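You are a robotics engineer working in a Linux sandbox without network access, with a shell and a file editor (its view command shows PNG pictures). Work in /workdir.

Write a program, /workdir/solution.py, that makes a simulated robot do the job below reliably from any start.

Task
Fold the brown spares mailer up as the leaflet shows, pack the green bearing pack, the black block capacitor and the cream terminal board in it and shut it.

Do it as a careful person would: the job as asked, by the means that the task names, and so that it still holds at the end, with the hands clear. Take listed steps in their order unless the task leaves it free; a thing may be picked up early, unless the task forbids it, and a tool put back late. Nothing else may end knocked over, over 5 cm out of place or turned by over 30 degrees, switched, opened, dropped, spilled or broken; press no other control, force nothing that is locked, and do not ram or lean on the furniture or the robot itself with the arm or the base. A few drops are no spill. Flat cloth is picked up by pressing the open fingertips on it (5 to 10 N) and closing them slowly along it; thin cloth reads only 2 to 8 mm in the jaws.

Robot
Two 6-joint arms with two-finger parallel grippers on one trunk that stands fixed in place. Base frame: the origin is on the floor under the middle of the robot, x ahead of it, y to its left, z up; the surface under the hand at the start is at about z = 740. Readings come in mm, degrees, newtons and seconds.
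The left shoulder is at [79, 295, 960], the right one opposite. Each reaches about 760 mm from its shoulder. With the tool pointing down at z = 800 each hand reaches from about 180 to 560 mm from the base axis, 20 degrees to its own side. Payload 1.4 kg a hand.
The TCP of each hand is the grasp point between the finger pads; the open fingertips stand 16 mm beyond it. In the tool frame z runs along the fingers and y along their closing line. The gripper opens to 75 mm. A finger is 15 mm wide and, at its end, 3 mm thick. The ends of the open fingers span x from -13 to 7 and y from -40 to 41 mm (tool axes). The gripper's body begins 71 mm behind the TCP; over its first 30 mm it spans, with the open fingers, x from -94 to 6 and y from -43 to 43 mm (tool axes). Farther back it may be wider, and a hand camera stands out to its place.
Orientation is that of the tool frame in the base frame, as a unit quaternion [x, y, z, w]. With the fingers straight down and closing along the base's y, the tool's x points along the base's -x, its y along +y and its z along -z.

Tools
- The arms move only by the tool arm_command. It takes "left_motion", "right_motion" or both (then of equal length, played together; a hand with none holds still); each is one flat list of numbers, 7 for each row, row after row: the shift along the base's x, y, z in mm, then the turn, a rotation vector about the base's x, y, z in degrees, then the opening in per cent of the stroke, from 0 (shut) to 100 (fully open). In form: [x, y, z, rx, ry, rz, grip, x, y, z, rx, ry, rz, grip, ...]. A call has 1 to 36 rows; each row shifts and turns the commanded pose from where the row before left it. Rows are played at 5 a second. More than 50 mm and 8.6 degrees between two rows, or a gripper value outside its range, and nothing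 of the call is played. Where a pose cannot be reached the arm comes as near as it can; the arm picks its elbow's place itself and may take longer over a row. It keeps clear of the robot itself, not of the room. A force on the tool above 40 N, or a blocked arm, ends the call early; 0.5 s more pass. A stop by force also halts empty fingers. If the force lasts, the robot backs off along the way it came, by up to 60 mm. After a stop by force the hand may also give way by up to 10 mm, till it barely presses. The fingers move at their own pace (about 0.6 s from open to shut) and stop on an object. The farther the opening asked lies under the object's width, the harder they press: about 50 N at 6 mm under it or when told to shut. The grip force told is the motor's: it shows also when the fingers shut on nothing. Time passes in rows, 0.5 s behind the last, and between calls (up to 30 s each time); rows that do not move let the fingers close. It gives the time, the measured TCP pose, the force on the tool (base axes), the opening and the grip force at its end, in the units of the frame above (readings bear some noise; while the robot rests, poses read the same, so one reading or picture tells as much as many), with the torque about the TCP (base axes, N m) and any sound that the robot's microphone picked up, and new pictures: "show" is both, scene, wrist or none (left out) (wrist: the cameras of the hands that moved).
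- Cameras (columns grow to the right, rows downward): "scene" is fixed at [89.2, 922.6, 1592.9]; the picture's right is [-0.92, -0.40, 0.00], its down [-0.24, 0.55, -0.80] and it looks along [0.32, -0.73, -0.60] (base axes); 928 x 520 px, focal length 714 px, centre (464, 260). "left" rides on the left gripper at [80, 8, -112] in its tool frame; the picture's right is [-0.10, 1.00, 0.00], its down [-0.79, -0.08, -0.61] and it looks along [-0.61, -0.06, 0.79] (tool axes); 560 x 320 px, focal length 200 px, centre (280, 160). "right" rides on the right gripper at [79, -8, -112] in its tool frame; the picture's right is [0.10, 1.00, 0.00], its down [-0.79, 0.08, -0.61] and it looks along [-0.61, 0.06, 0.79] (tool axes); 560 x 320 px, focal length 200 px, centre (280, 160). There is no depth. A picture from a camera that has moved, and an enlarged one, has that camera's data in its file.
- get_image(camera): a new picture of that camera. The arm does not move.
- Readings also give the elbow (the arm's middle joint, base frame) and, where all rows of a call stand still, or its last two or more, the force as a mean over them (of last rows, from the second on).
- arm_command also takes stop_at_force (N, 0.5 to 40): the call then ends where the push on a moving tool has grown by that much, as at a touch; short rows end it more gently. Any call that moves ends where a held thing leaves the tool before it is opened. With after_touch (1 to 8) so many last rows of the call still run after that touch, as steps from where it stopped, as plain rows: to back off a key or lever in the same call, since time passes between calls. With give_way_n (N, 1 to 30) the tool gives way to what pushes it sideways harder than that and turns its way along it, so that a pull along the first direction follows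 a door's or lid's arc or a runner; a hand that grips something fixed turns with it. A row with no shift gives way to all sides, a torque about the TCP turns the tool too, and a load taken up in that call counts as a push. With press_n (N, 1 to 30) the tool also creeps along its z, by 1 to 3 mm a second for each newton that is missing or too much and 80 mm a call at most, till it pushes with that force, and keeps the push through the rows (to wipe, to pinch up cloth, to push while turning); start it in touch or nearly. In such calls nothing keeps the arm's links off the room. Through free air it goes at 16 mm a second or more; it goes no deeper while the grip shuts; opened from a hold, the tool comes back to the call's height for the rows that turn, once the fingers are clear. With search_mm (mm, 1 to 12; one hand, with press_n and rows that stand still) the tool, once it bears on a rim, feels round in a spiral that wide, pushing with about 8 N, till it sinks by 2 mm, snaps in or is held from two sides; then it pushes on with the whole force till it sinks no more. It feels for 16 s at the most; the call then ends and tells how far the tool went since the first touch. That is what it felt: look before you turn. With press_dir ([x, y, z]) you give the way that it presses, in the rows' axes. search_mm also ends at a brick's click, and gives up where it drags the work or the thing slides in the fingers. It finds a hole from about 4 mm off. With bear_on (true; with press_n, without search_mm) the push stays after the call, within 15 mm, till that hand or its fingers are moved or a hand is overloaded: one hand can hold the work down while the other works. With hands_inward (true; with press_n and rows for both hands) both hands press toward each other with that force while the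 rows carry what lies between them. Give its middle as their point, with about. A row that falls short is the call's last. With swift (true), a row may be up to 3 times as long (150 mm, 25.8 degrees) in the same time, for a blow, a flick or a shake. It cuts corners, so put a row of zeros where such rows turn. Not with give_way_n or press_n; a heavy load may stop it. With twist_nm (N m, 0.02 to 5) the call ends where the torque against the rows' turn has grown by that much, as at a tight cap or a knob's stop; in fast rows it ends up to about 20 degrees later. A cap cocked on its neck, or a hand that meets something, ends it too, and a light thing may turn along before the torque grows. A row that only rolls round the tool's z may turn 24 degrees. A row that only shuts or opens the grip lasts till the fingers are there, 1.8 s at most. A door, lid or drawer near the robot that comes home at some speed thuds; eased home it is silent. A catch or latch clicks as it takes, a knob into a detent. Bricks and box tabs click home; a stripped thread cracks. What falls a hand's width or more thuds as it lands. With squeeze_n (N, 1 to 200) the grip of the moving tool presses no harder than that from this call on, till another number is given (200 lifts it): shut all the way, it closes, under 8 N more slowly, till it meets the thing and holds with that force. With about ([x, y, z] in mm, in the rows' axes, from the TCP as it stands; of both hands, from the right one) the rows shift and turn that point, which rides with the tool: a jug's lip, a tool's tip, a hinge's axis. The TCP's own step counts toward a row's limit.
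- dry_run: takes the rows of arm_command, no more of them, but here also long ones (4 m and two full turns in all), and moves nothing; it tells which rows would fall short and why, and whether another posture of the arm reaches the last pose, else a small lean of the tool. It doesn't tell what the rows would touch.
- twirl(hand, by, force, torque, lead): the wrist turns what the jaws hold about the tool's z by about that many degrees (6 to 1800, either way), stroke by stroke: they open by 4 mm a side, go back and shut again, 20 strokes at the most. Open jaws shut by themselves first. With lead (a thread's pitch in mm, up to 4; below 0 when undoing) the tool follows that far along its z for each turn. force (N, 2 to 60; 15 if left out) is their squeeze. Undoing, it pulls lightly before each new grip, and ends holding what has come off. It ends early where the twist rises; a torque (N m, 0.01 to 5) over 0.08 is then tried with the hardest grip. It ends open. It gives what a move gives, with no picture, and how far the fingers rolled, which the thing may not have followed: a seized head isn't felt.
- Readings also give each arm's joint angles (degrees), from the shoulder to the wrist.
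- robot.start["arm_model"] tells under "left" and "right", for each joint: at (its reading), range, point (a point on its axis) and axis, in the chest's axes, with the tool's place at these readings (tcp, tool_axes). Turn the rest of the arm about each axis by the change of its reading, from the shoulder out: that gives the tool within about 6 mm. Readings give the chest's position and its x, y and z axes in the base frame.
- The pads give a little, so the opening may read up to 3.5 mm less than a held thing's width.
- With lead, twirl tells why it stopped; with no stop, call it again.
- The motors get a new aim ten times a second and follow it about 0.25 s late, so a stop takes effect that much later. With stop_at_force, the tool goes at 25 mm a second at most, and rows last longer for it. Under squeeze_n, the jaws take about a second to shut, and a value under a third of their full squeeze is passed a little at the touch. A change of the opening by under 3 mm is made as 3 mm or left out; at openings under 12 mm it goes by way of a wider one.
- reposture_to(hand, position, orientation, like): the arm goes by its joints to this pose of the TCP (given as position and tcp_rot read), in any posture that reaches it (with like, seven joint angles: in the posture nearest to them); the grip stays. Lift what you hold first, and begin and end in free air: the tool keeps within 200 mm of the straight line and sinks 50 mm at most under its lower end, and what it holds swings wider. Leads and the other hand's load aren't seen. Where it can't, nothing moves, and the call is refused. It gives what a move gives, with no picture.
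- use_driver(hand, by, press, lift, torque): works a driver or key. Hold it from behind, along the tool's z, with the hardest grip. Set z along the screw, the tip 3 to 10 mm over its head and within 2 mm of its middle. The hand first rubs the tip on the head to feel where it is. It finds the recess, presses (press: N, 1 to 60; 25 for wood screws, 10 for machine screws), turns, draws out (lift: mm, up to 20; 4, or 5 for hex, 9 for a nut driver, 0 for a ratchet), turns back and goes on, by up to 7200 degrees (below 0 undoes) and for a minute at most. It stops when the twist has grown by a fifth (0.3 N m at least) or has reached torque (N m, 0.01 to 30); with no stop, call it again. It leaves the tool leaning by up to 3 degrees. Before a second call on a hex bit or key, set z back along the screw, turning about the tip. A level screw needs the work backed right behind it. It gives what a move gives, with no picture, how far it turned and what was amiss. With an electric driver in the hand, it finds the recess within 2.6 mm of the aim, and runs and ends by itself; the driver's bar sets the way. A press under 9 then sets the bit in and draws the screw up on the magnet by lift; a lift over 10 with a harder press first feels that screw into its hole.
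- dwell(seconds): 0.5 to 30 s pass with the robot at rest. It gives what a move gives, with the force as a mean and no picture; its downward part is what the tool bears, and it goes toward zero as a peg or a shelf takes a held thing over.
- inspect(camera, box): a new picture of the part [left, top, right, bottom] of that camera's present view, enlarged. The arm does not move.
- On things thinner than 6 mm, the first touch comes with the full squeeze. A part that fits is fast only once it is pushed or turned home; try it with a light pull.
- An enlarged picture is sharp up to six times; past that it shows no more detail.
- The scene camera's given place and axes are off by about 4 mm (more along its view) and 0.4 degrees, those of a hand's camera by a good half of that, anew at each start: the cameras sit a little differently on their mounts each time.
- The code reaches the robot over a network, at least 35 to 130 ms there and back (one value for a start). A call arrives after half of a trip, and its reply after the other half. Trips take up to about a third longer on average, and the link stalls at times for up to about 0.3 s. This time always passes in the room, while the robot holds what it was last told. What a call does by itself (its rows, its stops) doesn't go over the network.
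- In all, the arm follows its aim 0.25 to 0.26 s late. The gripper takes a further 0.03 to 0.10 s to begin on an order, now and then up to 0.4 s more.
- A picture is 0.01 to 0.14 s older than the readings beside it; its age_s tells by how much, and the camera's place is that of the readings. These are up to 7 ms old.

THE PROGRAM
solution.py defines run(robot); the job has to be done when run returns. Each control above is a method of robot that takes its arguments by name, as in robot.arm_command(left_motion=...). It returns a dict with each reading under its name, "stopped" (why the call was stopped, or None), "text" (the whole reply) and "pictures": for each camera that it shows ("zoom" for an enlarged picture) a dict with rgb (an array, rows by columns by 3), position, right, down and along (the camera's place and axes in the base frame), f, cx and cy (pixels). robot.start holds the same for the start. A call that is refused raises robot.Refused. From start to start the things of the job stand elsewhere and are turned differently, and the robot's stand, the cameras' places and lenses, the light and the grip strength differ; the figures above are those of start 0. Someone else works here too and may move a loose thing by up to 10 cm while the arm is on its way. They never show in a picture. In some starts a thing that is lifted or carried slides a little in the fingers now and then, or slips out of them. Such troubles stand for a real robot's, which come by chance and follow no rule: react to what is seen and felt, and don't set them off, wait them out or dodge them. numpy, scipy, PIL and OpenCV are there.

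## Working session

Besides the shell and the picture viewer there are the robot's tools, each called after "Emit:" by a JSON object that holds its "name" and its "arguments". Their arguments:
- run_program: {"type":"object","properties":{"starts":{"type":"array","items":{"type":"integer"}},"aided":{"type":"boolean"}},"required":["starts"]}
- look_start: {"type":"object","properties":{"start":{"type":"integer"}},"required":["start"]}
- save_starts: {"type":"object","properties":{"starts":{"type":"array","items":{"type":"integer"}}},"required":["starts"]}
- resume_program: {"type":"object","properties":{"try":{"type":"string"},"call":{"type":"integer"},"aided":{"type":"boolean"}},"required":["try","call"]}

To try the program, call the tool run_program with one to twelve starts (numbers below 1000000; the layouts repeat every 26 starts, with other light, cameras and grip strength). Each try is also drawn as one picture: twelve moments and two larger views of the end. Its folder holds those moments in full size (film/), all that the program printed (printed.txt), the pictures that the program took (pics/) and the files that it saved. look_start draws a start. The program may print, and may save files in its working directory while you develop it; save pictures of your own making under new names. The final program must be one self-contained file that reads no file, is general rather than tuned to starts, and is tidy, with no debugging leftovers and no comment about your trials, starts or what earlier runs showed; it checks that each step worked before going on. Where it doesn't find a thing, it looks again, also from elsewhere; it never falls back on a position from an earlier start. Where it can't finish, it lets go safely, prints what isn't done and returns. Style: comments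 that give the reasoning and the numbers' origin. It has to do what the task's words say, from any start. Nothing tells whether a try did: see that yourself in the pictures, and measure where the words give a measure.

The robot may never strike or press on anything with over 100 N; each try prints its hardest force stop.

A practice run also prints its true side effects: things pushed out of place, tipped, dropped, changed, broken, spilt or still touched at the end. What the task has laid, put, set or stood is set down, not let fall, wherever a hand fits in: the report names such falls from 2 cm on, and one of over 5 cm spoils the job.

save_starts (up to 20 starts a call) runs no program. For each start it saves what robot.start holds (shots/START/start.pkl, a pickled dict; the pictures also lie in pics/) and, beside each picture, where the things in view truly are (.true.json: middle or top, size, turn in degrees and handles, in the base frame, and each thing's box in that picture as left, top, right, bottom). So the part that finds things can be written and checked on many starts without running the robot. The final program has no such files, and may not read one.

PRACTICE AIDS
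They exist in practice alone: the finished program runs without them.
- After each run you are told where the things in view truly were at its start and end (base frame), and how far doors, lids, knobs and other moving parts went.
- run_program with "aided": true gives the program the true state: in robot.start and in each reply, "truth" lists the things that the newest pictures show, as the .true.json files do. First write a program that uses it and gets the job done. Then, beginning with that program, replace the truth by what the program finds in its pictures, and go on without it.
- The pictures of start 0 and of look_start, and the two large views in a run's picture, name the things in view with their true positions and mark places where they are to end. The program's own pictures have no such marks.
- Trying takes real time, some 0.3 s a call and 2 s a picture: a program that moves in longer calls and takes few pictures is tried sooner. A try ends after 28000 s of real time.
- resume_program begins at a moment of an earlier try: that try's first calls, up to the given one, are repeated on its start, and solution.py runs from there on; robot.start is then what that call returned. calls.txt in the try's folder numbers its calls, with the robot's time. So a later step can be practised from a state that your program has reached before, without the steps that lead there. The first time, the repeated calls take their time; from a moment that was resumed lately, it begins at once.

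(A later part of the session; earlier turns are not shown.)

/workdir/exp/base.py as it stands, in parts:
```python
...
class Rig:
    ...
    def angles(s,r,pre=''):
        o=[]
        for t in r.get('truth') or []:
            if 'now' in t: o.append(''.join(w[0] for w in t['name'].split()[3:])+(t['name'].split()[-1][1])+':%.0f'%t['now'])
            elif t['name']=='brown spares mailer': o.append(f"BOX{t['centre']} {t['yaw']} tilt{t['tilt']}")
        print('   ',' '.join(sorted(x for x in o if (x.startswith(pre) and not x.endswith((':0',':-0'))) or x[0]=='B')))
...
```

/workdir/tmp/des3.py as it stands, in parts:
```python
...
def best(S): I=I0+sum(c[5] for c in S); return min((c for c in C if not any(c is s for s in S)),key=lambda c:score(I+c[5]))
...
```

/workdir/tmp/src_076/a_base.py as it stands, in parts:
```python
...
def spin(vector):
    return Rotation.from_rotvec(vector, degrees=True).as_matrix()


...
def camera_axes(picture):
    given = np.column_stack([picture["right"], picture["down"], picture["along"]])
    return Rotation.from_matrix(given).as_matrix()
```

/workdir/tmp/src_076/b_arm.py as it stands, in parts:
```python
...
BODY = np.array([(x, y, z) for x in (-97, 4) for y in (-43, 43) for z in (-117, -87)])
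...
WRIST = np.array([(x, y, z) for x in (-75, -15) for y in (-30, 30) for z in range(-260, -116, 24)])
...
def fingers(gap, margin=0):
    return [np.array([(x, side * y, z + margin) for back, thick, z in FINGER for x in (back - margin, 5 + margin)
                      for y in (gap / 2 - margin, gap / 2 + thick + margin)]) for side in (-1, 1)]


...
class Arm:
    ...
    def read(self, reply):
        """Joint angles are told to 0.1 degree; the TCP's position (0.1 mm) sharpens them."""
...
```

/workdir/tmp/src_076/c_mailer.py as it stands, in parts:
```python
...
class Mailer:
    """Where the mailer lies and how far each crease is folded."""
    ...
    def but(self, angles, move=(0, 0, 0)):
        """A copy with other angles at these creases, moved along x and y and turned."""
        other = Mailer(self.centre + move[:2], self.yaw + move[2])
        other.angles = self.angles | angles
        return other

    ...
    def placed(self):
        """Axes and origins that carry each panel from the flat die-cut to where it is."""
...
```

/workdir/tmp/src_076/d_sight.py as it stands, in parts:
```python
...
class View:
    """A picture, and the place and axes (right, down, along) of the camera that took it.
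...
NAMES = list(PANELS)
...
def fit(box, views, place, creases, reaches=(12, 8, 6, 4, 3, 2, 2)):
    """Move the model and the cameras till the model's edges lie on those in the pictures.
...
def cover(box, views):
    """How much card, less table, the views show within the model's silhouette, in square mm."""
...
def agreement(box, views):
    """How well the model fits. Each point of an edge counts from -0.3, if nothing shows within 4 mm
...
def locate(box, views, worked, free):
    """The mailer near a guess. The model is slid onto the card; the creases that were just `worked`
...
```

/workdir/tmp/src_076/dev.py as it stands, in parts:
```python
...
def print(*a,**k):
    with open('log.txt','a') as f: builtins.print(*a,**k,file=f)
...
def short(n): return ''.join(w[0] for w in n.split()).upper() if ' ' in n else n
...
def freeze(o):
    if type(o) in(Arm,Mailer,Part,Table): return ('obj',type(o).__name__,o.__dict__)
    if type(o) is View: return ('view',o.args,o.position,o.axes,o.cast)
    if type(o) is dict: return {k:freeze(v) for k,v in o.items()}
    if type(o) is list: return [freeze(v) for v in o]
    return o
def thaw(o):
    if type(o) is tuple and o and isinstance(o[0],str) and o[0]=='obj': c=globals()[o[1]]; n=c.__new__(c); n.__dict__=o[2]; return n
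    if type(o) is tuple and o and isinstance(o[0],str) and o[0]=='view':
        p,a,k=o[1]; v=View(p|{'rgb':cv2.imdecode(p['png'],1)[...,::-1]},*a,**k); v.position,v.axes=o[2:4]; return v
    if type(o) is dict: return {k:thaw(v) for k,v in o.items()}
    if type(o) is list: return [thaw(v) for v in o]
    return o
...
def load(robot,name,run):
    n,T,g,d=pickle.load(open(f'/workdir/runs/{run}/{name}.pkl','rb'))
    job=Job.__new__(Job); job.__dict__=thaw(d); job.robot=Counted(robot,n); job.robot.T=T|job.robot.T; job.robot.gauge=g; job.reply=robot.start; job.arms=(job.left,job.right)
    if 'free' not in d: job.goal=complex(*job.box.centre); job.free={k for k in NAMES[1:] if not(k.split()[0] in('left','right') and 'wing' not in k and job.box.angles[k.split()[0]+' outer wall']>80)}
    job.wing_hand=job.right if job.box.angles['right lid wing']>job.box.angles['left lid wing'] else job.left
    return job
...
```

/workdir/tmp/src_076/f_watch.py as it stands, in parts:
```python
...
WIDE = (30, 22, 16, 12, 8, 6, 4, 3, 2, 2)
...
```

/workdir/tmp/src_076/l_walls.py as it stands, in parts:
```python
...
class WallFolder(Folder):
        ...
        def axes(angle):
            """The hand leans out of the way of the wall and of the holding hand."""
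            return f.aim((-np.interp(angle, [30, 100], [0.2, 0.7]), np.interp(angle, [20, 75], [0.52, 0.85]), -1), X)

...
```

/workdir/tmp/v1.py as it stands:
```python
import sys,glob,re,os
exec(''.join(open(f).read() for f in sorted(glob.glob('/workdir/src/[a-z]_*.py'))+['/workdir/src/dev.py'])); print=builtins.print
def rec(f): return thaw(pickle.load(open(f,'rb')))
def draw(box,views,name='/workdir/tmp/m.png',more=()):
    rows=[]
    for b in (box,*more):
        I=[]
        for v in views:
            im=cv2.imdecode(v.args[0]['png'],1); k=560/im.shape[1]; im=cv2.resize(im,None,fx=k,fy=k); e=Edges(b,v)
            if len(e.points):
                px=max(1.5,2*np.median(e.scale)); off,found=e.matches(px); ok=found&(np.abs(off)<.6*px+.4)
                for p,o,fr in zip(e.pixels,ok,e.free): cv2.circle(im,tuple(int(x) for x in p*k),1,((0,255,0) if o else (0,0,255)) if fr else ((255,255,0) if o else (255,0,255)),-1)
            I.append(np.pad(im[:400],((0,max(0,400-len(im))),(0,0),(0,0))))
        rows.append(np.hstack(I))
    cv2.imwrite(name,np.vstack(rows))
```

```bash
cd /workdir; for r in 073 074; do grep -h -A1 "look.*E .*E" runs/${r}_start*/log.txt | grep share | cut -c1-150; done | head -60
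```

```text
      share 0.85 (409,-16,-87) RFE87 RBE88 FW82 BW67 lid-7 | d(0.2,0.4,-0.4) FW+3 tuck+3 RFE+3
      share 0.89 (410,-7,-89) LFE90 LBE85 FW81 BW72 lid-9 | d(-0.4,-0.0,-0.2) FW+4 tuck+3 RFE+3
      share 0.91 (416,-2,-88) LFE86 LBE84 FW78 BW67 lid-3 | d(0.4,-1.5,0.4) 
      share 0.91 (419,-9,-86) RFE83 RBE85 FW74 BW69 lid-5 | d(0.8,0.1,-0.2) 
      share 0.90 (411,-28,-93) RFE88 RBE87 FW81 BW68 lid-5 | d(1.6,-0.8,0.3) FW+4 tuck+3 RFE+4 LOW-3 LWT+3
      share 0.89 (414,-21,-95) LFE90 LBE84 FW83 BW70 lid-7 | d(0.5,-1.4,0.1) FW+4 lid-3 tuck+6 RFE+4 LOW-3 LWT+3
      share 0.86 (414,8,-89) LFE82 LBE89 FW81 BW69 lid-0 | d(0.8,0.8,-0.9) FW+3 RIW+4 LFE-4 LIW+3
      share 0.86 (413,4,-89) RFE79 RBE86 FW82 BW70 lid-1 | d(0.7,1.5,-0.5) FW+4 RFE-10 RIW+4 LFE-6 LIW+4
      share 0.88 (412,-7,-90) LFE84 LBE87 FW81 BW70 lid-1 | d(1.6,-1.1,-0.1) FW+3 RIW+3 LFE-4
      share 0.88 (414,-14,-88) RFE83 RBE82 FW81 BW71 lid-2 | d(1.2,-1.3,-0.1) FW+3 RFE-4 RBE-4 ROW-3 RIW+4 LFE-4
      share 0.90 (414,-7,-88) RFE81 RBE86 FW80 BW68 lid1 | d(-0.3,1.1,-0.1) FW+4 RFE-6
      share 0.94 (417,-1,-90) LFE80 LBE85 FW80 BW69 lid-1 | d(0.4,0.0,-0.2) FW+4 RFE-8 LFE-5 LLW-3
      share 0.92 (420,-21,-87) RFE87 RBE86 FW81 BW70 lid-6 | d(0.8,0.1,-0.0) FW+4
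      share 0.85 (423,-17,-89) LFE83 LBE83 FW79 BW70 lid-7 | d(0.3,-0.7,-0.3) FW+4 LFE-4
      share 0.95 (423,-1,-92) RFE76 RBE85 FW81 BW68 lid-6 | d(0.1,0.8,-0.6) FW+3 RFE-10
      share 0.96 (422,3,-93) LFE82 LBE88 FW82 BW72 lid-8 | d(-0.6,0.4,0.4) FW+4 RFE-9 RBE-4 LFE-5 LBE+3
      share 0.94 (429,1,-87) LFE88 LBE89 FW80 BW70 lid-7 | d(1.1,0.8,0.3) 
      share 0.95 (431,-5,-85) RFE86 RBE87 FW78 BW71 lid-7 | d(1.6,0.6,0.1) 
      share 0.96 (407,1,-83) LFE83 LBE89 FW83 BW69 lid0 | d(1.4,-0.3,-0.1) FW+4 LFE-4
      share 0.87 (416,1,-89) RFE87 RBE87 FW83 BW71 lid-1 | d(-0.4,0.1,-0.0) FW+4 LFE-3
      share 0.90 (410,-2,-83) LFE80 LBE87 FW82 BW70 lid-2 | d(1.1,0.2,0.0) FW+3 LFE-4 LOW-3 LIW+3
      share 0.89 (413,-7,-81) RFE83 RBE86 FW79 BW71 lid-2 | d(1.2,1.3,-0.3) LOW-3
      share 0.91 (422,-0,-89) LFE89 LBE90 FW78 BW69 lid-0 | d(1.0,-0.2,-0.2) LFE+4 LBE+3
      share 0.89 (428,-12,-85) RFE84 RBE87 FW81 BW70 lid-0 | d(-0.2,1.1,0.1) FW+5 LFE+5 LBE+3 LIW-4
      share 0.90 (416,-7,-84) LFE86 LBE85 FW78 BW70 lid-2 | d(-0.3,-0.0,0.6) FW+4
      share 0.79 (420,-13,-82) RFE86 RBE87 FW78 BW73 lid-5 | d(-0.6,0.8,0.6) FW+3 RLW-3 LFE-4
      share 0.93 (415,8,-86) LFE83 LBE87 FW80 BW68 lid0 | d(0.2,-0.5,0.5) FW+5 LFE-4
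      share 0.94 (419,1,-84) RFE86 RBE85 FW80 BW70 lid-1 | d(1.0,-0.2,0.4) FW+3 LFE-3
      share 0.90 (414,-5,-88) RFE81 RBE86 FW80 BW68 lid0 | d(1.7,2.2,-0.1) FW+4 RFE-7
      share 0.90 (416,-1,-90) LFE78 LBE85 FW79 BW70 lid-3 | d(1.7,0.1,0.1) FW+4 RFE-7 LFE-6 LLW-3
      share 0.92 (412,4,-88) LFE78 LBE87 FW83 BW70 lid-1 | d(-0.4,0.4,-0.9) FW+4 LFE-6
      share 0.93 (414,-1,-86) RFE79 RBE86 FW83 BW70 lid-2 | d(-0.6,0.5,-0.3) FW+4 RFE-9 LFE-6
      share 0.88 (412,2,-93) LFE87 LBE87 FW82 BW68 lid2 | d(1.2,-0.7,-0.4) FW+4 LFE+3
      share 0.90 (413,-6,-91) RFE85 RBE85 FW82 BW71 lid-1 | d(-0.2,-0.5,0.2) FW+4 RLW-3 LFE+3
      share 0.91 (411,2,-90) LFE78 LBE85 FW82 BW68 lid1 | d(1.4,-0.9,-0.4) FW+3 RFE-4 LFE-7
      share 0.92 (411,-3,-89) RFE81 RBE88 FW82 BW69 lid-1 | d(0.1,0.0,-0.3) FW+4 RFE-7 LFE-6
      share 0.89 (410,-2,-86) RFE87 RBE89 FW83 BW69 lid-5 | d(1.3,0.3,-0.0) FW+4 LOW-3
      share 0.91 (411,6,-87) LFE90 LBE88 FW83 BW70 lid-5 | d(0.5,-0.3,-0.5) FW+4 LFE+3
      share 0.94 (410,4,-90) LFE82 LBE89 FW82 BW68 lid-1 | d(-0.0,-0.2,-0.5) FW+3 LFE-4
      share 0.94 (411,-7,-91) RFE79 RBE85 FW82 BW71 lid-2 | d(-1.3,0.6,0.2) FW+4 RFE-9
      share 0.88 (412,-5,-90) LFE90 LBE91 FW79 BW69 lid-1 | d(1.7,-0.9,0.2) LFE+3
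      share 0.90 (415,-13,-87) RFE81 RBE84 FW81 BW70 lid-2 | d(1.1,1.3,0.5) FW+3 RFE-4 LFE+4
      share 0.93 (411,5,-90) RFE79 RBE85 FW82 BW72 lid-8 | d(-0.2,0.0,0.1) FW+4 RFE-7
      share 0.94 (415,11,-92) LFE83 LBE88 FW82 BW72 lid-9 | d(0.4,-1.4,-0.1) FW+3 lid-3 RFE-7 RIW+3 LFE-5 LLW-3
      share 0.92 (415,1,-90) RFE79 RBE89 FW81 BW67 lid1 | d(2.6,1.0,-0.4) FW+4 RFE-8
      share 0.94 (415,5,-91) LFE82 LBE86 FW81 BW69 lid-1 | d(1.8,-0.9,-0.3) FW+4 RFE-8 LFE-4 LLW-3
```

```bash
cd /workdir; cat > tmp/v20.py <<'E'
exec(open('/workdir/tmp/v1.py').read())
import json
from PIL import Image
def pic(run,n,k='zoom'):
    d=json.load(open(f'/workdir/runs/{run}/pics/{n:03d}_{k}.json')); d['rgb']=np.array(Image.open(f'/workdir/runs/{run}/pics/{n:03d}_{k}.png').convert('RGB')); return d
run='076_start85'
casts=[]
for k in('scene','right','left'):
    p=pic(run,0,k); casts.append(View(p,p['position'],camera_axes(p),(6,.5)).cast)
import pickle
out={}
for n in (172,182,192,203,211,219,228):
    t=Mailer((417,1),-87); t.angles|={'front wall':75,'back wall':69,'lid':-3,'right front ear':91,'right back ear':87,'left front ear':-15,'left lid wing':20}
    V=[]
    for i in range(3):
        p=pic(run,n+i); v=View(p,p['position'],camera_axes(p),(6,.5) if i==0 else (25,5),casts[i]); V.append(v)
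    fit(t,V[:1],(30,5),{},WIDE)
    for v in V[1:]:
        # coarse search of the camera's turn
        a0=v.axes.copy(); best=(-1e9,None)
        for rx in range(-8,9,1):
            for ry in range(-8,9,1):
                for rz in (-6,-3,0,3,6):
                    v.axes=a0@spin(np.array([rx,ry,rz],float)); best=max(best,(cover(t,[v]),v.axes),key=lambda b:b[0])
        v.axes=best[1]
    sh,_=fit(t,V,(4,2),{k:4 for k in NAMES[1:]},(12,8,6,4,3,2,2))
    for v in V: v.slack=(1.5,.25)
    print(n,sh,t.centre,t.yaw,{short(k):round(a) for k,a in t.angles.items()})
    sc=[agreement(t.but({'right front ear':a}),V) for a in range(-36,135,6)]
    print('   ',' '.join(f'{a}:{s-max(sc):.0f}' for a,s in zip(range(-36,135,6),sc)))
    score,share,b=locate(t.but({'right front ear':86,'right back ear':86}),V,['right front ear','right back ear'],set(NAMES[1:]))
    print('   located',share,{short(k):round(a) for k,a in b.angles.items()})
    out[n]=freeze(dict(t=t,V=V,b=b))
pickle.dump(out,open('/workdir/tmp/s85.pkl','wb'))
draw(t,V,more=[b])
E
OMP_NUM_THREADS=1 timeout 500 python3 tmp/v20.py
```

```text
172 [np.int64(156), np.int64(165), np.int64(171)] [419.6  14.4] -87.40262663678773 {'base': 0, 'FW': 79, 'BW': 69, 'lid': -2, 'tuck': -2, 'RFE': 90, 'RBE': 86, 'ROW': 0, 'RWT': -1, 'RIW': -1, 'RLW': 0, 'LFE': -16, 'LBE': 0, 'LOW': 1, 'LWT': 0, 'LIW': 0, 'LLW': 19}
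    -36:-100 -30:-96 -24:-86 -18:-73 -12:-57 -6:-47 0:-32 6:-28 12:-34 18:-37 24:-41 30:-40 36:-39 42:-37 48:-35 54:-34 60:-33 66:-28 72:-20 78:-10 84:-3 90:0 96:-4 102:-13 108:-19 114:-23 120:-25 126:-27 132:-29
   located 0.7574047954866009 {'base': 0, 'FW': 79, 'BW': 68, 'lid': -2, 'tuck': -3, 'RFE': 85, 'RBE': 85, 'ROW': 0, 'RWT': -1, 'RIW': -1, 'RLW': -1, 'LFE': 0, 'LBE': 0, 'LOW': 1, 'LWT': -1, 'LIW': -1, 'LLW': 19}
182 [np.int64(158), np.int64(166), np.int64(174)] [420.9  12.9] -87.47348555801423 {'base': 0, 'FW': 79, 'BW': 69, 'lid': -3, 'tuck': -1, 'RFE': 88, 'RBE': 86, 'ROW': -2, 'RWT': 0, 'RIW': 0, 'RLW': 0, 'LFE': -15, 'LBE': 0, 'LOW': 0, 'LWT': 0, 'LIW': 0, 'LLW': 19}
    -36:-106 -30:-90 -24:-84 -18:-67 -12:-51 -6:-43 0:-30 6:-28 12:-34 18:-38 24:-39 30:-38 36:-37 42:-35 48:-32 54:-33 60:-35 66:-28 72:-23 78:-13 84:-6 90:0 96:-1 102:-8 108:-14 114:-19 120:-23 126:-26 132:-27
   located 0.764456981664316 {'base': 0, 'FW': 79, 'BW': 69, 'lid': -2, 'tuck': -2, 'RFE': 87, 'RBE': 86, 'ROW': -2, 'RWT': 1, 'RIW': 1, 'RLW': 0, 'LFE': 1, 'LBE': 0, 'LOW': 1, 'LWT': 0, 'LIW': 0, 'LLW': 19}
192 [np.int64(147), np.int64(164), np.int64(173)] [420.1  13.5] -87.5354176324682 {'base': 0, 'FW': 79, 'BW': 69, 'lid': -2, 'tuck': -2, 'RFE': 91, 'RBE': 85, 'ROW': -1, 'RWT': 0, 'RIW': 0, 'RLW': 0, 'LFE': -14, 'LBE': 0, 'LOW': 0, 'LWT': 0, 'LIW': 0, 'LLW': 19}
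    -36:-98 -30:-94 -24:-84 -18:-70 -12:-58 -6:-49 0:-33 6:-29 12:-35 18:-37 24:-40 30:-39 36:-35 42:-35 48:-33 54:-33 60:-33 66:-30 72:-23 78:-15 84:-5 90:0 96:-0 102:-9 108:-15 114:-19 120:-24 126:-27 132:-27
   located 0.7577464788732394 {'base': 0, 'FW': 79, 'BW': 69, 'lid': -2, 'tuck': -2, 'RFE': 87, 'RBE': 85, 'ROW': -1, 'RWT': 0, 'RIW': 0, 'RLW': 0, 'LFE': 1, 'LBE': 0, 'LOW': 0, 'LWT': 0, 'LIW': 0, 'LLW': 20}
203 [np.int64(154), np.int64(172), np.int64(182)] [420.1  12.2] -87.61770509695212 {'base': 0, 'FW': 79, 'BW': 69, 'lid': -3, 'tuck': -2, 'RFE': 89, 'RBE': 86, 'ROW': -1, 'RWT': 0, 'RIW': 0, 'RLW': -1, 'LFE': -15, 'LBE': 0, 'LOW': 0, 'LWT': 0, 'LIW': 0, 'LLW': 19}
    -36:-104 -30:-99 -24:-88 -18:-76 -12:-58 -6:-50 0:-35 6:-34 12:-39 18:-42 24:-44 30:-42 36:-41 42:-40 48:-37 54:-37 60:-37 66:-32 72:-25 78:-18 84:-8 90:-1 96:0 102:-8 108:-19 114:-25 120:-27 126:-29 132:-30
   located 0.776056338028169 {'base': 0, 'FW': 79, 'BW': 69, 'lid': -2, 'tuck': -2, 'RFE': 88, 'RBE': 85, 'ROW': -1, 'RWT': 0, 'RIW': 0, 'RLW': -1, 'LFE': 0, 'LBE': 0, 'LOW': 0, 'LWT': 0, 'LIW': 0, 'LLW': 19}
211 [np.int64(150), np.int64(169), np.int64(178)] [419.8  14.4] -87.60868320215982 {'base': 0, 'FW': 79, 'BW': 69, 'lid': -3, 'tuck': -2, 'RFE': 90, 'RBE': 86, 'ROW': -1, 'RWT': 0, 'RIW': 0, 'RLW': -1, 'LFE': -15, 'LBE': 0, 'LOW': 0, 'LWT': 0, 'LIW': 0, 'LLW': 19}
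    -36:-104 -30:-100 -24:-85 -18:-74 -12:-60 -6:-49 0:-35 6:-32 12:-39 18:-42 24:-43 30:-41 36:-39 42:-39 48:-37 54:-35 60:-36 66:-31 72:-26 78:-17 84:-10 90:-2 96:0 102:-7 108:-17 114:-22 120:-24 126:-28 132:-31
   located 0.7718309859154929 {'base': 0, 'FW': 79, 'BW': 69, 'lid': -3, 'tuck': -2, 'RFE': 89, 'RBE': 85, 'ROW': -1, 'RWT': 0, 'RIW': 0, 'RLW': -1, 'LFE': 1, 'LBE': 0, 'LOW': 0, 'LWT': 0, 'LIW': 0, 'LLW': 19}
219 [np.int64(143), np.int64(167), np.int64(174)] [418.9  13.6] -87.43766535122822 {'base': 0, 'FW': 79, 'BW': 69, 'lid': -2, 'tuck': -2, 'RFE': 88, 'RBE': 86, 'ROW': -2, 'RWT': 0, 'RIW': 0, 'RLW': 0, 'LFE': -15, 'LBE': 0, 'LOW': 0, 'LWT': 0, 'LIW': 0, 'LLW': 19}
    -36:-102 -30:-96 -24:-87 -18:-73 -12:-55 -6:-49 0:-34 6:-30 12:-38 18:-40 24:-43 30:-41 36:-39 42:-38 48:-36 54:-35 60:-36 66:-32 72:-25 78:-14 84:-5 90:-2 96:0 102:-10 108:-18 114:-22 120:-27 126:-30 132:-30
   located 0.7577464788732394 {'base': 0, 'FW': 79, 'BW': 68, 'lid': -2, 'tuck': -2, 'RFE': 87, 'RBE': 86, 'ROW': -2, 'RWT': 1, 'RIW': 1, 'RLW': -1, 'LFE': 0, 'LBE': 0, 'LOW': 0, 'LWT': 0, 'LIW': 0, 'LLW': 19}
228 [np.int64(158), np.int64(171), np.int64(178)] [419.5  11.9] -87.54837479011269 {'base': 0, 'FW': 79, 'BW': 69, 'lid': -2, 'tuck': -2, 'RFE': 90, 'RBE': 85, 'ROW': -1, 'RWT': 0, 'RIW': 0, 'RLW': -1, 'LFE': -15, 'LBE': 0, 'LOW': -1, 'LWT': 0, 'LIW': 0, 'LLW': 19}
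    -36:-105 -30:-97 -24:-83 -18:-73 -12:-59 -6:-46 0:-32 6:-32 12:-38 18:-42 24:-43 30:-41 36:-40 42:-39 48:-36 54:-35 60:-36 66:-32 72:-27 78:-19 84:-10 90:-3 96:0 102:-7 108:-18 114:-22 120:-23 126:-26 132:-28
   located 0.7918424753867792 {'base': 0, 'FW': 79, 'BW': 69, 'lid': -2, 'tuck': -2, 'RFE': 89, 'RBE': 85, 'ROW': -1, 'RWT': 0, 'RIW': 0, 'RLW': -1, 'LFE': 0, 'LBE': 0, 'LOW': 0, 'LWT': 0, 'LIW': 0, 'LLW': 19}
```

View /workdir/tmp/m.png

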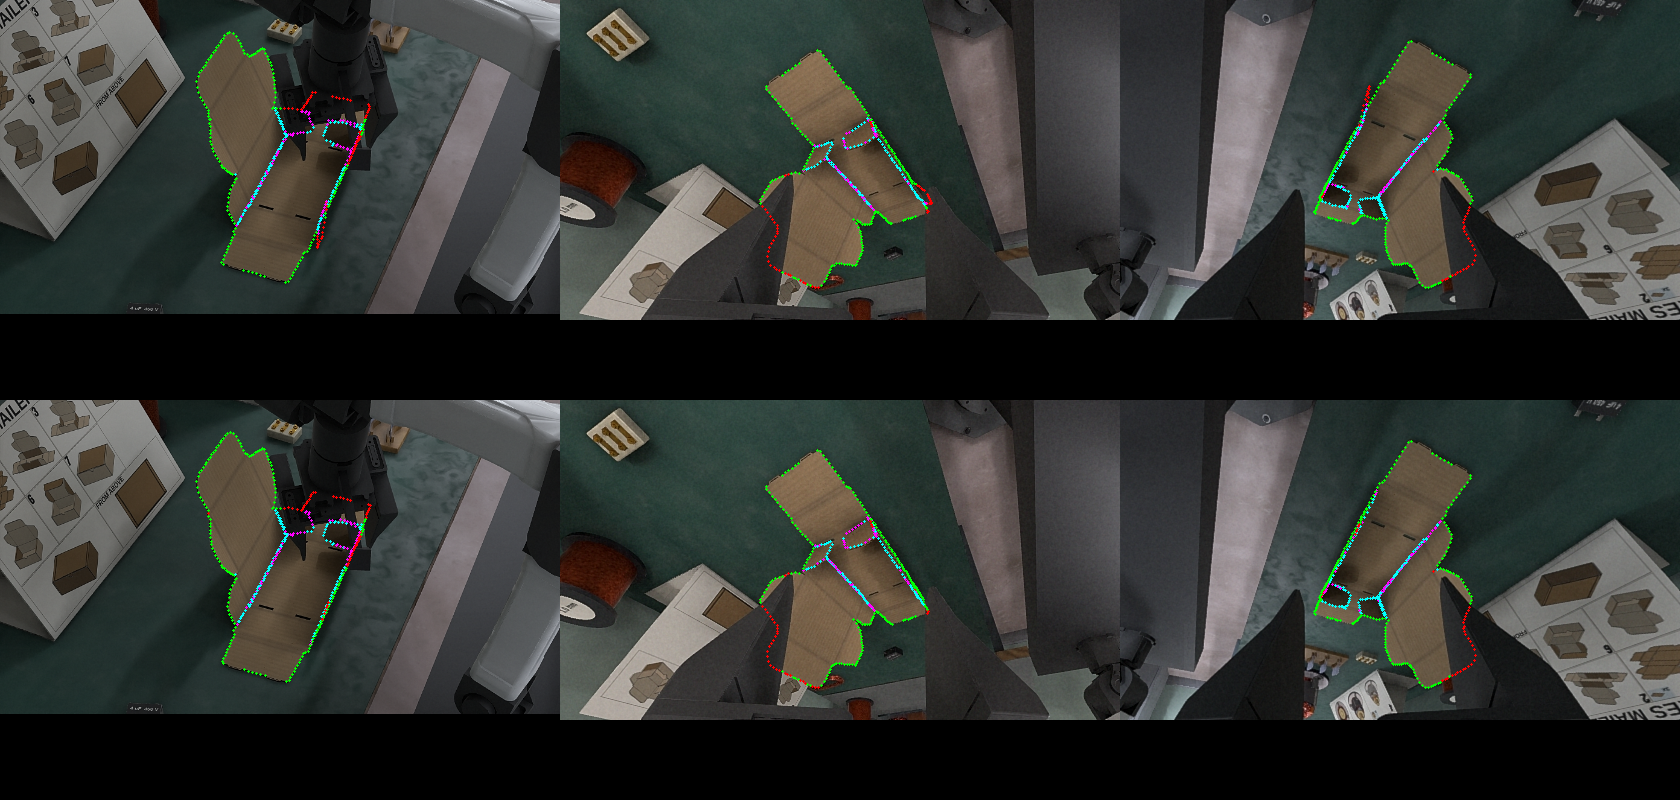

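```bash
cd /workdir; sed -n 1,122p src/b_arm.py
```

```text
# ------------------------------------------------------------------------------------- the arms

JOINTS = [0, 1, 3, 4, 5, 6]     # the readings list a seventh joint, which is fixed
TIP = np.array([0, 0, 16.0])    # the fingertips' middle, from the TCP
OPEN = 75.0
LANDING = 18        # mm/s; the bare table is hard, so the fingertips meet it slowly
# Each joint is a spring toward its aim, in N m per radian, and lags by its friction, in degrees
# when it moves down or up its range. Both were identified from aims against readings.
STIFFNESS = np.array([80, 80, 80, 10, 10, 10.0])
FRICTION = np.array([[-0.45, -1.65, -0.75, -1.1, -0.8, -0.8], [0.45, 1.15, 0.85, 0.8, 0.8, 0.8]])
# What the motors' readings don't show, identified with the hand cameras: a link trails its motor by
# the gear's play, and sags by so many degrees for each 100 mm of lever that the hand's weight has.
PLAY = np.array([0.15, 0.05, 0.04, 0.09, 0.08, 0.07])
SAG = np.array([0, 0.12, 0.13, 0.39, 0.70, 0.27])
HAND_MIDDLE = np.array([-35, 0, -95.0])
# A finger's outline in the tool's axes, from its tip: its back edge (its straight edge is at x = 5),
# its thickness and z. Measured on pictures, like the gripper's body and the camera's cube.
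FINGER = [(-8, 2.5, 0), (-33, 7, -31), (-61, 18, -59), (-95, 23, -69), (-95, 23, -80)]
BODY = np.array([(x, y, z) for x in (-97, 4) for y in (-43, 43) for z in (-117, -87)])
CAMERA = np.array([(x, y, z) for x in (70, 96) for y in (-20, 20) for z in (-147, -121)])
WRIST = np.array([(x, y, z) for x in (-75, -15) for y in (-30, 30) for z in range(-260, -116, 24)])
STAND = (190, 886)      # the front and the top of the plate that carries the arms, with room for the joints' lag


def fingers(gap, margin=0):
    return [np.array([(x, side * y, z + margin) for back, thick, z in FINGER for x in (back - margin, 5 + margin)
                      for y in (gap / 2 - margin, gap / 2 + thick + margin)]) for side in (-1, 1)]


class OutOfReach(Stuck):
    """No posture of the arm gives a pose that was asked for."""


class Stopped(Stuck):
    """A move ended before its goal."""


def lowest(axes):
    """How far the lowest corner of the shut fingertips lies below their middle."""
    return -min(axes[2] @ [x, y, 0] for x in (-8, 5) for y in (-2.5, 2.5))


class Arm:
    """One arm: its kinematics, its calibration and the rows that it has yet to play.

    All poses are those of the fingertips' middle. The joints are soft, so a pose is turned into
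    joint angles, the lag of friction and the give under a wanted push are added to these, and the
    pose that this gives is what the robot is told.
    """

    def __init__(self, start, name):
        self.name = name
        self.side = 1 if name == "right" else -1
        model = start["arm_model"][name]
        chest = np.array([0, 0, round(start["chest position"][2], -1)])
        self.at = np.array(model["at"])[JOINTS]
        self.low, self.high = np.array(model["range"])[JOINTS].T + [[1], [-1]]
        self.points = np.array(model["point"])[JOINTS] + chest
        self.axes = np.array([unit(model["axis"][j]) for j in JOINTS])
        self.tcp = np.array(model["tcp"]) + chest
        self.tool = Rotation.from_matrix(np.array(model["tool_axes"]).T).as_matrix()
        self.offset = np.zeros(6)       # true joint angles less their readings
        self.shift = np.zeros(3)        # true place of the arm's foot less the model's
        self.tilt = np.zeros(2)         # true turn of the foot about x and y
        self.mount = np.zeros(6)        # true place and turn of the camera, in its own axes
        self.friction = FRICTION.copy()
        self.gap, self.heading = OPEN, np.zeros(6)
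        self.source = None      # the pose in which it took up the part that it holds
        self.read(start)
        self.restart()
        (p, axes, _), picture = self.chain(self.told, TIP), start["pictures"][name]
        self.lens = axes.T @ (picture["position"] - p), axes.T @ camera_axes(picture)

    def restart(self):
        """Take the measured posture as the commanded one."""
        self.sent, self.heading = self.told, np.zeros(6)
        self.cancel()

    def cancel(self):
        """Drop the queued rows."""
        self.aim, self.wanted, self.push, self.rows = self.sent, self.q, np.zeros(6), []

    def read(self, reply):
        """Joint angles are told to 0.1 degree; the TCP's position (0.1 mm) sharpens them."""
        q = np.array(reply[self.name + "_joint angles"])[JOINTS]
        p, _, jacobian = self.chain(q)
        system = np.vstack([np.eye(6) / 0.04, np.radians(jacobian[:3]) / 0.1])
        miss = np.r_[np.zeros(6), (reply[self.name + "_position"] - p) / 0.1]
        self.told = q + np.linalg.lstsq(system, miss, rcond=None)[0]
        self.q = self.told - PLAY * self.heading
        self.opening = reply[self.name + "_finger_gap"]

    def chain(self, q, point=np.zeros(3)):
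        """Position, axes and Jacobian of a point of the tool in the robot's own model."""
        axes, origin = np.eye(3), np.zeros(3)
        pivots, lines = [], []
        for pivot, axis, angle in zip(self.points, self.axes, q - self.at):
            pivots.append(axes @ pivot + origin)
            lines.append(axes @ axis)
            axes = axes @ turn(axis, angle)
            origin = pivots[-1] - axes @ pivot
        p = axes @ (self.tcp + self.tool @ point) + origin
        lines = np.array(lines)
        return p, axes @ self.tool, np.vstack([np.cross(lines, p - pivots).T, lines.T])

    def true_chain(self, q):
        """The fingertips' position, axes and Jacobian with all the arm's errors allowed for."""
        lever = -self.chain(q, HAND_MIDDLE)[2][2]
        p, axes, jacobian = self.chain(q + self.offset + SAG * lever / 100, TIP)
        foot, tilt = self.points[0], turn(X, self.tilt[0]) @ turn(Y, self.tilt[1])
        return foot + self.shift + tilt @ (p - foot), tilt @ axes, jacobian

    def pose(self, q=None):
        """Where the fingertips truly are in this posture (the present one if none)."""
        return self.true_chain(self.q if q is None else q)[:2]

    def camera(self, q=None):
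        """The true place and axes of this hand's camera."""
        (p, axes), (place, lens) = self.pose(q), self.lens
        return p + axes @ (place + lens @ self.mount[:3]), axes @ lens @ spin(self.mount[3:])
```

```bash
cd /workdir; cat > tmp/v21.py <<'E'
exec(open('/workdir/tmp/v1.py').read())
import pickle
S=pickle.load(open('/workdir/tmp/s85.pkl','rb'))
n0,T,g,d=pickle.load(open(glob.glob('/workdir/runs/074_start*/placed.pkl')[0],'rb')); d=thaw(d)
for n,D in S.items():
    D=thaw(D); t,V=D['t'],D['V']; hands=[]
    for v,a in zip(V[1:],(d['right'],d['left'])):
        place,lens=a.lens; axes=v.axes@lens.T; p=v.position-axes@place
        hands+=[p+s@axes.T for s in (*fingers(75,1.5),BODY,WRIST)]
    W=[]
    for v in V:
        p,a,k=v.args; W.append(View(p|{'rgb':cv2.imdecode(p['png'],1)[...,::-1]},v.position,v.axes,(1.5,.25),v.cast,hands))
    t=t.but({'left front ear':0})
    sc=[agreement(t.but({'right front ear':a}),W) for a in range(-36,135,6)]
    print(n,'   ',' '.join(f'{a}:{s-max(sc):.0f}' for a,s in zip(range(-36,135,6),sc)))
    for e in (86,0):
        score,share,b=locate(t.but({'right front ear':e,'right back ear':86}),W,['right front ear','right back ear'],set(NAMES[1:]))
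        print('   located %.0f %.2f'%(score,share),{short(k):round(a) for k,a in b.angles.items()})
draw(t,W,more=[b])
E
OMP_NUM_THREADS=1 timeout 500 python3 tmp/v21.py
```

```text
172     -36:-84 -30:-80 -24:-70 -18:-59 -12:-48 -6:-41 0:-33 6:-34 12:-37 18:-38 24:-43 30:-42 36:-39 42:-37 48:-37 54:-36 60:-34 66:-28 72:-22 78:-11 84:-3 90:0 96:-4 102:-13 108:-18 114:-23 120:-25 126:-27 132:-29
   located 4598 0.87 {'base': 0, 'FW': 79, 'BW': 68, 'lid': -2, 'tuck': -2, 'RFE': 84, 'RBE': 85, 'ROW': 0, 'RWT': -1, 'RIW': -1, 'RLW': 0, 'LFE': 0, 'LBE': 0, 'LOW': 1, 'LWT': -1, 'LIW': -1, 'LLW': 19}
   located 4597 0.87 {'base': 0, 'FW': 79, 'BW': 68, 'lid': -2, 'tuck': -2, 'RFE': 85, 'RBE': 85, 'ROW': 0, 'RWT': -1, 'RIW': -1, 'RLW': 0, 'LFE': 0, 'LBE': 0, 'LOW': 2, 'LWT': -1, 'LIW': -1, 'LLW': 19}
182     -36:-89 -30:-74 -24:-68 -18:-53 -12:-41 -6:-36 0:-30 6:-32 12:-36 18:-38 24:-41 30:-38 36:-37 42:-36 48:-35 54:-34 60:-35 66:-29 72:-23 78:-13 84:-6 90:0 96:-0 102:-8 108:-15 114:-20 120:-22 126:-25 132:-27
   located 4580 0.87 {'base': 0, 'FW': 79, 'BW': 68, 'lid': -2, 'tuck': -2, 'RFE': 87, 'RBE': 85, 'ROW': -3, 'RWT': 1, 'RIW': 1, 'RLW': 0, 'LFE': 0, 'LBE': 0, 'LOW': 1, 'LWT': 0, 'LIW': 0, 'LLW': 19}
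   located 4581 0.87 {'base': 0, 'FW': 79, 'BW': 68, 'lid': -2, 'tuck': -2, 'RFE': 87, 'RBE': 85, 'ROW': -2, 'RWT': 1, 'RIW': 1, 'RLW': 0, 'LFE': 0, 'LBE': 0, 'LOW': 1, 'LWT': 0, 'LIW': 0, 'LLW': 19}
192     -36:-80 -30:-78 -24:-67 -18:-56 -12:-49 -6:-43 0:-34 6:-33 12:-37 18:-39 24:-42 30:-39 36:-36 42:-36 48:-35 54:-35 60:-33 66:-30 72:-23 78:-17 84:-7 90:-0 96:0 102:-9 108:-16 114:-19 120:-23 126:-26 132:-27
   located 4553 0.85 {'base': 0, 'FW': 79, 'BW': 68, 'lid': -2, 'tuck': -2, 'RFE': 91, 'RBE': 85, 'ROW': -2, 'RWT': 0, 'RIW': 0, 'RLW': 0, 'LFE': 1, 'LBE': 0, 'LOW': 0, 'LWT': 0, 'LIW': 0, 'LLW': 19}
   located 4549 0.85 {'base': 0, 'FW': 79, 'BW': 68, 'lid': -2, 'tuck': -2, 'RFE': 91, 'RBE': 85, 'ROW': -1, 'RWT': 0, 'RIW': 0, 'RLW': 0, 'LFE': 1, 'LBE': 0, 'LOW': 0, 'LWT': 0, 'LIW': 0, 'LLW': 19}
203     -36:-87 -30:-83 -24:-72 -18:-64 -12:-49 -6:-44 0:-35 6:-37 12:-41 18:-43 24:-45 30:-41 36:-40 42:-41 48:-39 54:-38 60:-36 66:-31 72:-25 78:-18 84:-7 90:-1 96:0 102:-8 108:-20 114:-25 120:-27 126:-29 132:-30
   located 4627 0.88 {'base': 0, 'FW': 79, 'BW': 69, 'lid': -2, 'tuck': -2, 'RFE': 88, 'RBE': 85, 'ROW': -2, 'RWT': 1, 'RIW': 1, 'RLW': -1, 'LFE': 1, 'LBE': 0, 'LOW': 0, 'LWT': 0, 'LIW': 0, 'LLW': 19}
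   located 4629 0.89 {'base': 0, 'FW': 79, 'BW': 69, 'lid': -2, 'tuck': -2, 'RFE': 89, 'RBE': 85, 'ROW': -1, 'RWT': 0, 'RIW': 0, 'RLW': -1, 'LFE': 0, 'LBE': 0, 'LOW': 0, 'LWT': 0, 'LIW': 0, 'LLW': 19}
211     -36:-88 -30:-84 -24:-69 -18:-60 -12:-51 -6:-42 0:-35 6:-36 12:-40 18:-43 24:-45 30:-41 36:-39 42:-41 48:-39 54:-37 60:-37 66:-31 72:-27 78:-17 84:-10 90:-2 96:0 102:-8 108:-17 114:-22 120:-23 126:-27 132:-30
   located 4606 0.87 {'base': 0, 'FW': 79, 'BW': 69, 'lid': -2, 'tuck': -2, 'RFE': 89, 'RBE': 85, 'ROW': -1, 'RWT': 1, 'RIW': 0, 'RLW': -1, 'LFE': 0, 'LBE': 0, 'LOW': 0, 'LWT': 0, 'LIW': 0, 'LLW': 19}
   located 4605 0.86 {'base': 0, 'FW': 79, 'BW': 69, 'lid': -2, 'tuck': -2, 'RFE': 89, 'RBE': 85, 'ROW': -1, 'RWT': 0, 'RIW': 0, 'RLW': -1, 'LFE': 1, 'LBE': 0, 'LOW': 0, 'LWT': 0, 'LIW': 0, 'LLW': 19}
219     -36:-84 -30:-80 -24:-70 -18:-59 -12:-45 -6:-42 0:-35 6:-36 12:-40 18:-42 24:-45 30:-43 36:-39 42:-39 48:-39 54:-38 60:-37 66:-32 72:-26 78:-14 84:-5 90:-2 96:0 102:-11 108:-18 114:-23 120:-27 126:-29 132:-30
   located 4573 0.87 {'base': 0, 'FW': 79, 'BW': 68, 'lid': -2, 'tuck': -2, 'RFE': 87, 'RBE': 85, 'ROW': -2, 'RWT': 1, 'RIW': 1, 'RLW': 0, 'LFE': 0, 'LBE': 0, 'LOW': 0, 'LWT': 0, 'LIW': 0, 'LLW': 19}
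   located 4573 0.88 {'base': 0, 'FW': 79, 'BW': 68, 'lid': -2, 'tuck': -2, 'RFE': 89, 'RBE': 86, 'ROW': -1, 'RWT': 0, 'RIW': 0, 'RLW': 0, 'LFE': 1, 'LBE': 0, 'LOW': 1, 'LWT': 0, 'LIW': 0, 'LLW': 19}
228     -36:-87 -30:-81 -24:-67 -18:-60 -12:-51 -6:-41 0:-33 6:-35 12:-39 18:-42 24:-45 30:-40 36:-38 42:-39 48:-37 54:-37 60:-37 66:-32 72:-27 78:-20 84:-10 90:-3 96:0 102:-7 108:-17 114:-22 120:-23 126:-26 132:-27
   located 4592 0.88 {'base': 0, 'FW': 79, 'BW': 69, 'lid': -2, 'tuck': -2, 'RFE': 89, 'RBE': 84, 'ROW': -1, 'RWT': 0, 'RIW': 0, 'RLW': 0, 'LFE': 0, 'LBE': 0, 'LOW': 0, 'LWT': 0, 'LIW': 0, 'LLW': 19}
   located 4592 0.88 {'base': 0, 'FW': 79, 'BW': 69, 'lid': -2, 'tuck': -2, 'RFE': 89, 'RBE': 84, 'ROW': -1, 'RWT': 0, 'RIW': 0, 'RLW': 0, 'LFE': 0, 'LBE': 0, 'LOW': 0, 'LWT': 0, 'LIW': 0, 'LLW': 19}
```

```bash
cd /workdir; grep -n "chain(" src/*.py | grep -v "def " | cut -c1-170; grep -n "\.hand()" src/*.py; sed -n 146,330p src/b_arm.py
```

```text
src/b_arm.py:72:        (p, axes, _), picture = self.chain(self.told, TIP), start["pictures"][name]
src/b_arm.py:87:        p, _, jacobian = self.chain(q)
src/b_arm.py:109:        lever = -self.chain(q, HAND_MIDDLE)[2][2]
src/b_arm.py:110:        p, axes, jacobian = self.chain(q + self.offset + SAG * lever / 100, TIP)
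src/b_arm.py:116:        return self.true_chain(self.q if q is None else q)[:2]
src/b_arm.py:137:            here, now, jacobian = self.true_chain(q)
src/b_arm.py:156:        jacobian = self.chain(q + self.offset, TIP)[2]
src/b_arm.py:168:        down = self.chain(q + self.offset, TIP)[2][2]
src/b_arm.py:183:        (p0, axes0, _), (p1, axes1, _) = self.chain(first), self.chain(last)
src/b_arm.py:196:            (p0, axes0, _), (p1, axes1, _) = self.chain(self.sent), self.chain(aim)
src/b_arm.py:270:        jacobian = np.radians(self.chain(self.q + self.offset, TIP)[2][:3])
src/b_arm.py:348:                p, axes, _ = arm.chain(np.array(posture))
src/dev.py:81:    J=a.chain(a.q+a.offset,TIP)[2]; lag=np.where(a.heading>0,a.friction[1],a.friction[0])*(a.heading!=0)
src/f_watch.py:83:        hands = self.left.hand() + self.right.hand()
src/f_watch.py:131:                            self.eyes[arm.name].cast, arm.hand())

    def reaches(self, p, axes, spare=4):
        """Whether the hand takes just this pose with ease, and is clear of the robot's stand in it."""
        hand = p + np.vstack([BODY, CAMERA, WRIST]) @ axes.T
        if (hand[:, [0, 2]] < STAND).all(1).any():
            return False
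        return self.solve(p, axes, spare=spare, lax=0.5) is not None

    def give(self, q, push):
        """How far the aim must lead the joints for a force and moment (N mm) at the fingertips."""
        jacobian = self.chain(q + self.offset, TIP)[2]
        return np.degrees(jacobian.T @ push / 1000 / STIFFNESS)

    def firmest(self):
        """The hardest push down in the posture last queued. Where the joints trail their aims by
        13 degrees in all, the robot stops the arm as blocked; a quarter less is safe."""
        return 9.8 / np.linalg.norm(self.give(self.wanted, np.r_[Z, 0, 0, 0]))

    def digs(self, p, axes, way):
        """How much the arm's give lowers fingertips that are dragged this way along the table, for
        each mm that the same force would press them down. Near 1 they jam."""
        q = self.solve(p, axes)
        down = self.chain(q + self.offset, TIP)[2][2]
        return (down @ self.give(q, np.r_[way, 0, 0, 0])) / (down @ self.give(q, np.r_[Z, 0, 0, 0]))

    def step(self, q, push):
        """Queue one posture; a joint that moves is led by its friction."""
        change = q - self.wanted
        moves = np.abs(change) > np.where(np.sign(change) == self.heading, 0, 0.15)
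        self.heading = np.where(moves, np.sign(change), self.heading)
        self.wanted = np.where(moves, q, self.wanted)
        lag = np.where(self.heading > 0, self.friction[1], self.friction[0]) * (self.heading != 0)
        self.push = push
        self.command(self.wanted + lag + self.give(q, push))

    def split(self, first, last, gap):
        """The rows from one aim to the next, within a row's limits of 50 mm and 8.6 degrees."""
        (p0, axes0, _), (p1, axes1, _) = self.chain(first), self.chain(last)
        size = max(np.linalg.norm(p1 - p0) / 46, np.linalg.norm(rotvec(axes1 @ axes0.T)) / 8)
        return [(between, gap) for between in np.linspace(first, last, int(size) + 2)[1:]]

    def command(self, aim):
        aim = np.clip(aim, self.low, self.high)
        self.rows += self.split(self.aim, aim, self.gap)
        self.aim = aim

    def motion(self, count):
        """The next rows in the robot's form: shifts and turns from the last commanded pose."""
        flat = []
        for aim, gap in self.wait(count - len(self.rows)).rows[:count]:
            (p0, axes0, _), (p1, axes1, _) = self.chain(self.sent), self.chain(aim)
            flat += [*(p1 - p0), *rotvec(axes1 @ axes0.T), np.clip(gap / OPEN, 0, 1) * 100]
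            self.sent = aim
        return [float(v) for v in flat]

    def resume(self):
        """Lead from the measured posture back to the queued rows."""
        self.sent = self.told
        self.rows[:1] = self.split(self.told, *(self.rows or [(self.aim, self.gap)])[0])

    def to(self, p=None, axes=None, gap=None, push=(0, 0, 0), speed=120, by=0):
        """Queue a straight move to a pose (or `by` a shift), ending with that push."""
        p0, axes0 = self.pose(self.wanted)
        p = (p0 if p is None else p) + by
        twist = np.zeros(3) if axes is None else rotvec(axes @ axes0.T)
        push0, push = self.push, np.r_[push, 0, 0, 0][:6]
        self.gap = self.gap if gap is None else gap
        count = 1 + int(max(np.linalg.norm(p - p0) * 5 / speed, np.linalg.norm(twist) / 7,
                            np.linalg.norm((push - push0)[:3]) / 4))
        for part in np.arange(1, count + 1) / count:
            q = self.solve(p0 + (p - p0) * part, spin(twist * part) @ axes0, self.wanted)
            if q is None:
                raise OutOfReach(f"the {self.name} hand can't reach {np.round(p)}")
            self.step(q, push0 + (push - push0) * part)
        return self

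    def swing(self, p, axes, gap=None):
        """Queue a move by the joints, for free air: it never runs into a joint's limit."""
        goal = self.solve(p, axes)
        if goal is None:
            raise OutOfReach(f"the {self.name} hand can't reach {np.round(p)}")
        return self.posture(goal, gap)

    def posture(self, goal, gap=None):
        """Queue a move to these joint angles that doesn't dip on its way."""
        self.gap = self.gap if gap is None else gap
        (p0, axes0), (p, axes) = self.pose(self.wanted), self.pose(np.array(goal))
        count = 1 + int(max(np.linalg.norm(p - p0) / 40, np.linalg.norm(rotvec(axes @ axes0.T)) / 7,
                            np.abs(goal - self.wanted).max() / 9))
        for q, height in zip(np.linspace(self.wanted, goal, count + 1)[1:],
                             np.linspace(p0[2], p[2], count + 1)[1:]):
            here, now = self.pose(q)
            raised = self.solve(np.r_[here[:2], height], now, q) if here[2] < height - 3 else None
            self.step(q if raised is None else raised, np.zeros(6))
        return self

    def back(self, distance, gap=None):
        """Queue a move back along the fingers."""
        return self.to(by=-distance * self.pose(self.wanted)[1][:, 2], gap=gap)

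    def wait(self, rows=1, gap=None):
        self.gap = self.gap if gap is None else gap
        self.rows += [(self.aim, self.gap)] * rows
        return self

    def across(self):
        """How far the fingertips, as last queued, are beyond the line 60 mm short of the middle."""
        return self.side * self.pose(self.wanted)[0][1] + 60

    def miss(self):
        return self.pose(self.wanted)[0] - self.pose()[0]

    def learn_friction(self):
        """At the end of a move in free air a joint's lag is its friction."""
        for joint in np.flatnonzero(self.heading):
            way = self.heading[joint]
            lag = way * np.clip(way * (self.aim[joint] - self.q[joint]), 0.1, 2.8)
            self.friction[int(way > 0), joint] += 0.3 * (lag - self.friction[int(way > 0), joint])

    def correct(self):
        """Queue a nudge against what the fingertips miss. The shoulder and elbow stick most, so
        the lighter joints take the larger share; each one that moves is led by its friction."""
        give = self.give(self.wanted, self.push)
        lag = self.aim - self.q - give
        jacobian = np.radians(self.chain(self.q + self.offset, TIP)[2][:3])
        share = np.array([1, 0.25, 0.5, 1, 1, 0.3])
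        shared = jacobian * share
        step = 0.5 * (self.wanted - self.q)
        step += share * np.linalg.solve(shared.T @ shared + 0.05 * np.eye(6),
                                        shared.T @ (self.miss() - jacobian @ step))
        moves = np.abs(step) * np.linalg.norm(jacobian, axis=0) > 0.35
        lead = np.where(step > 0, self.friction[1], self.friction[0])
        loaded = (np.sign(step) == np.sign(lag)) & (np.abs(lag) > 0.8 * np.abs(lead))
        self.heading = np.where(moves, np.sign(step), self.heading)
        self.command(np.where(moves, self.q + step + np.where(loaded, lag, 0.85 * lead) + give,
                              self.aim))


class Rig:
    """Both arms, and the calls that play their queued rows."""

    def __init__(self, robot):
        self.robot = robot
        self.left, self.right = Arm(robot.start, "left"), Arm(robot.start, "right")
        self.arms = (self.left, self.right)
        self.reply = robot.start
        self.clicks = 0
        self.astray = False     # whether a commanded pose may differ from the one that was sent

    def other(self, arm):
        return self.left if arm is self.right else self.right

    def take(self, reply):
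        self.reply = reply
        self.clicks += sum(line.count("click") for line in reply["text"].splitlines() if "heard" in line)
        for arm in self.arms:
            arm.read(reply)
        return reply

    def meet(self):
        """Let the arm with fewer queued rows wait for the other."""
        count = max(len(arm.rows) for arm in self.arms)
        for arm in self.arms:
            arm.wait(count - len(arm.rows))

    def play(self, **options):
        """Play the queued rows of both arms together, 36 to a call.

        Card that slides between the open jaws counts as a held thing lost. Such a stop drops
        the commanded poses of both arms, so they are taken up again and the rest is played.
        A row that falls short ends the call too; a few degrees are no reason to give up the rest.
        """
        while busy := [arm for arm in self.arms if arm.rows]:
            count = min(36, max(len(arm.rows) for arm in busy))
            motions = {arm.name + "_motion": arm.motion(count) for arm in busy}
            stop = self.take(self.robot.arm_command(**motions, **options))["stopped"]
            short = re.findall(r"row (\d+):.*?short by ([\d.]+) mm and ([\d.]+) degrees", self.reply["text"])
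            self.astray |= bool(stop or short)
            if stop and "left the tool" not in stop:
                for arm in self.arms:
                    arm.restart()
                raise Stopped(stop)
            if stop:
                row = re.search(r"row (\d+)", stop)
                for arm in self.arms:
```

```bash
cd /workdir; cat > tmp/v22.py <<'E'
exec(open('/workdir/tmp/v1.py').read())
import pickle
n0,T,g,d=pickle.load(open(glob.glob('/workdir/runs/074_start*/placed.pkl')[0],'rb')); d=thaw(d)
a=d['right']; print(a.points,a.axes,a.at,a.tcp)
E
python3 tmp/v22.py; ls shots | tr '\n' ' '
```

```text
[[  60.  -300.   919.1]
 [  74.6 -286.4  960. ]
 [ 122.4 -241.9 1215.8]
 [ 307.   -70.  1218.3]
 [ 336.4  -42.7 1144.6]
 [ 307.9  -69.7 1109. ]] [[ 0.   0.   1. ]
 [-0.7  0.7  0. ]
 [-0.7  0.7  0. ]
 [-0.7  0.7  0. ]
 [-0.7 -0.7 -0. ]
 [ 0.  -0.  -1. ]] [43.  14.3 88.9 76.4 90.6 42.5] [265.6 -70.4 977.4]
0 1 10 11 12 13 14 15 16 17 18 19 2 20 21 22 23 24 25 3 4 5 6 7 8 9 
```

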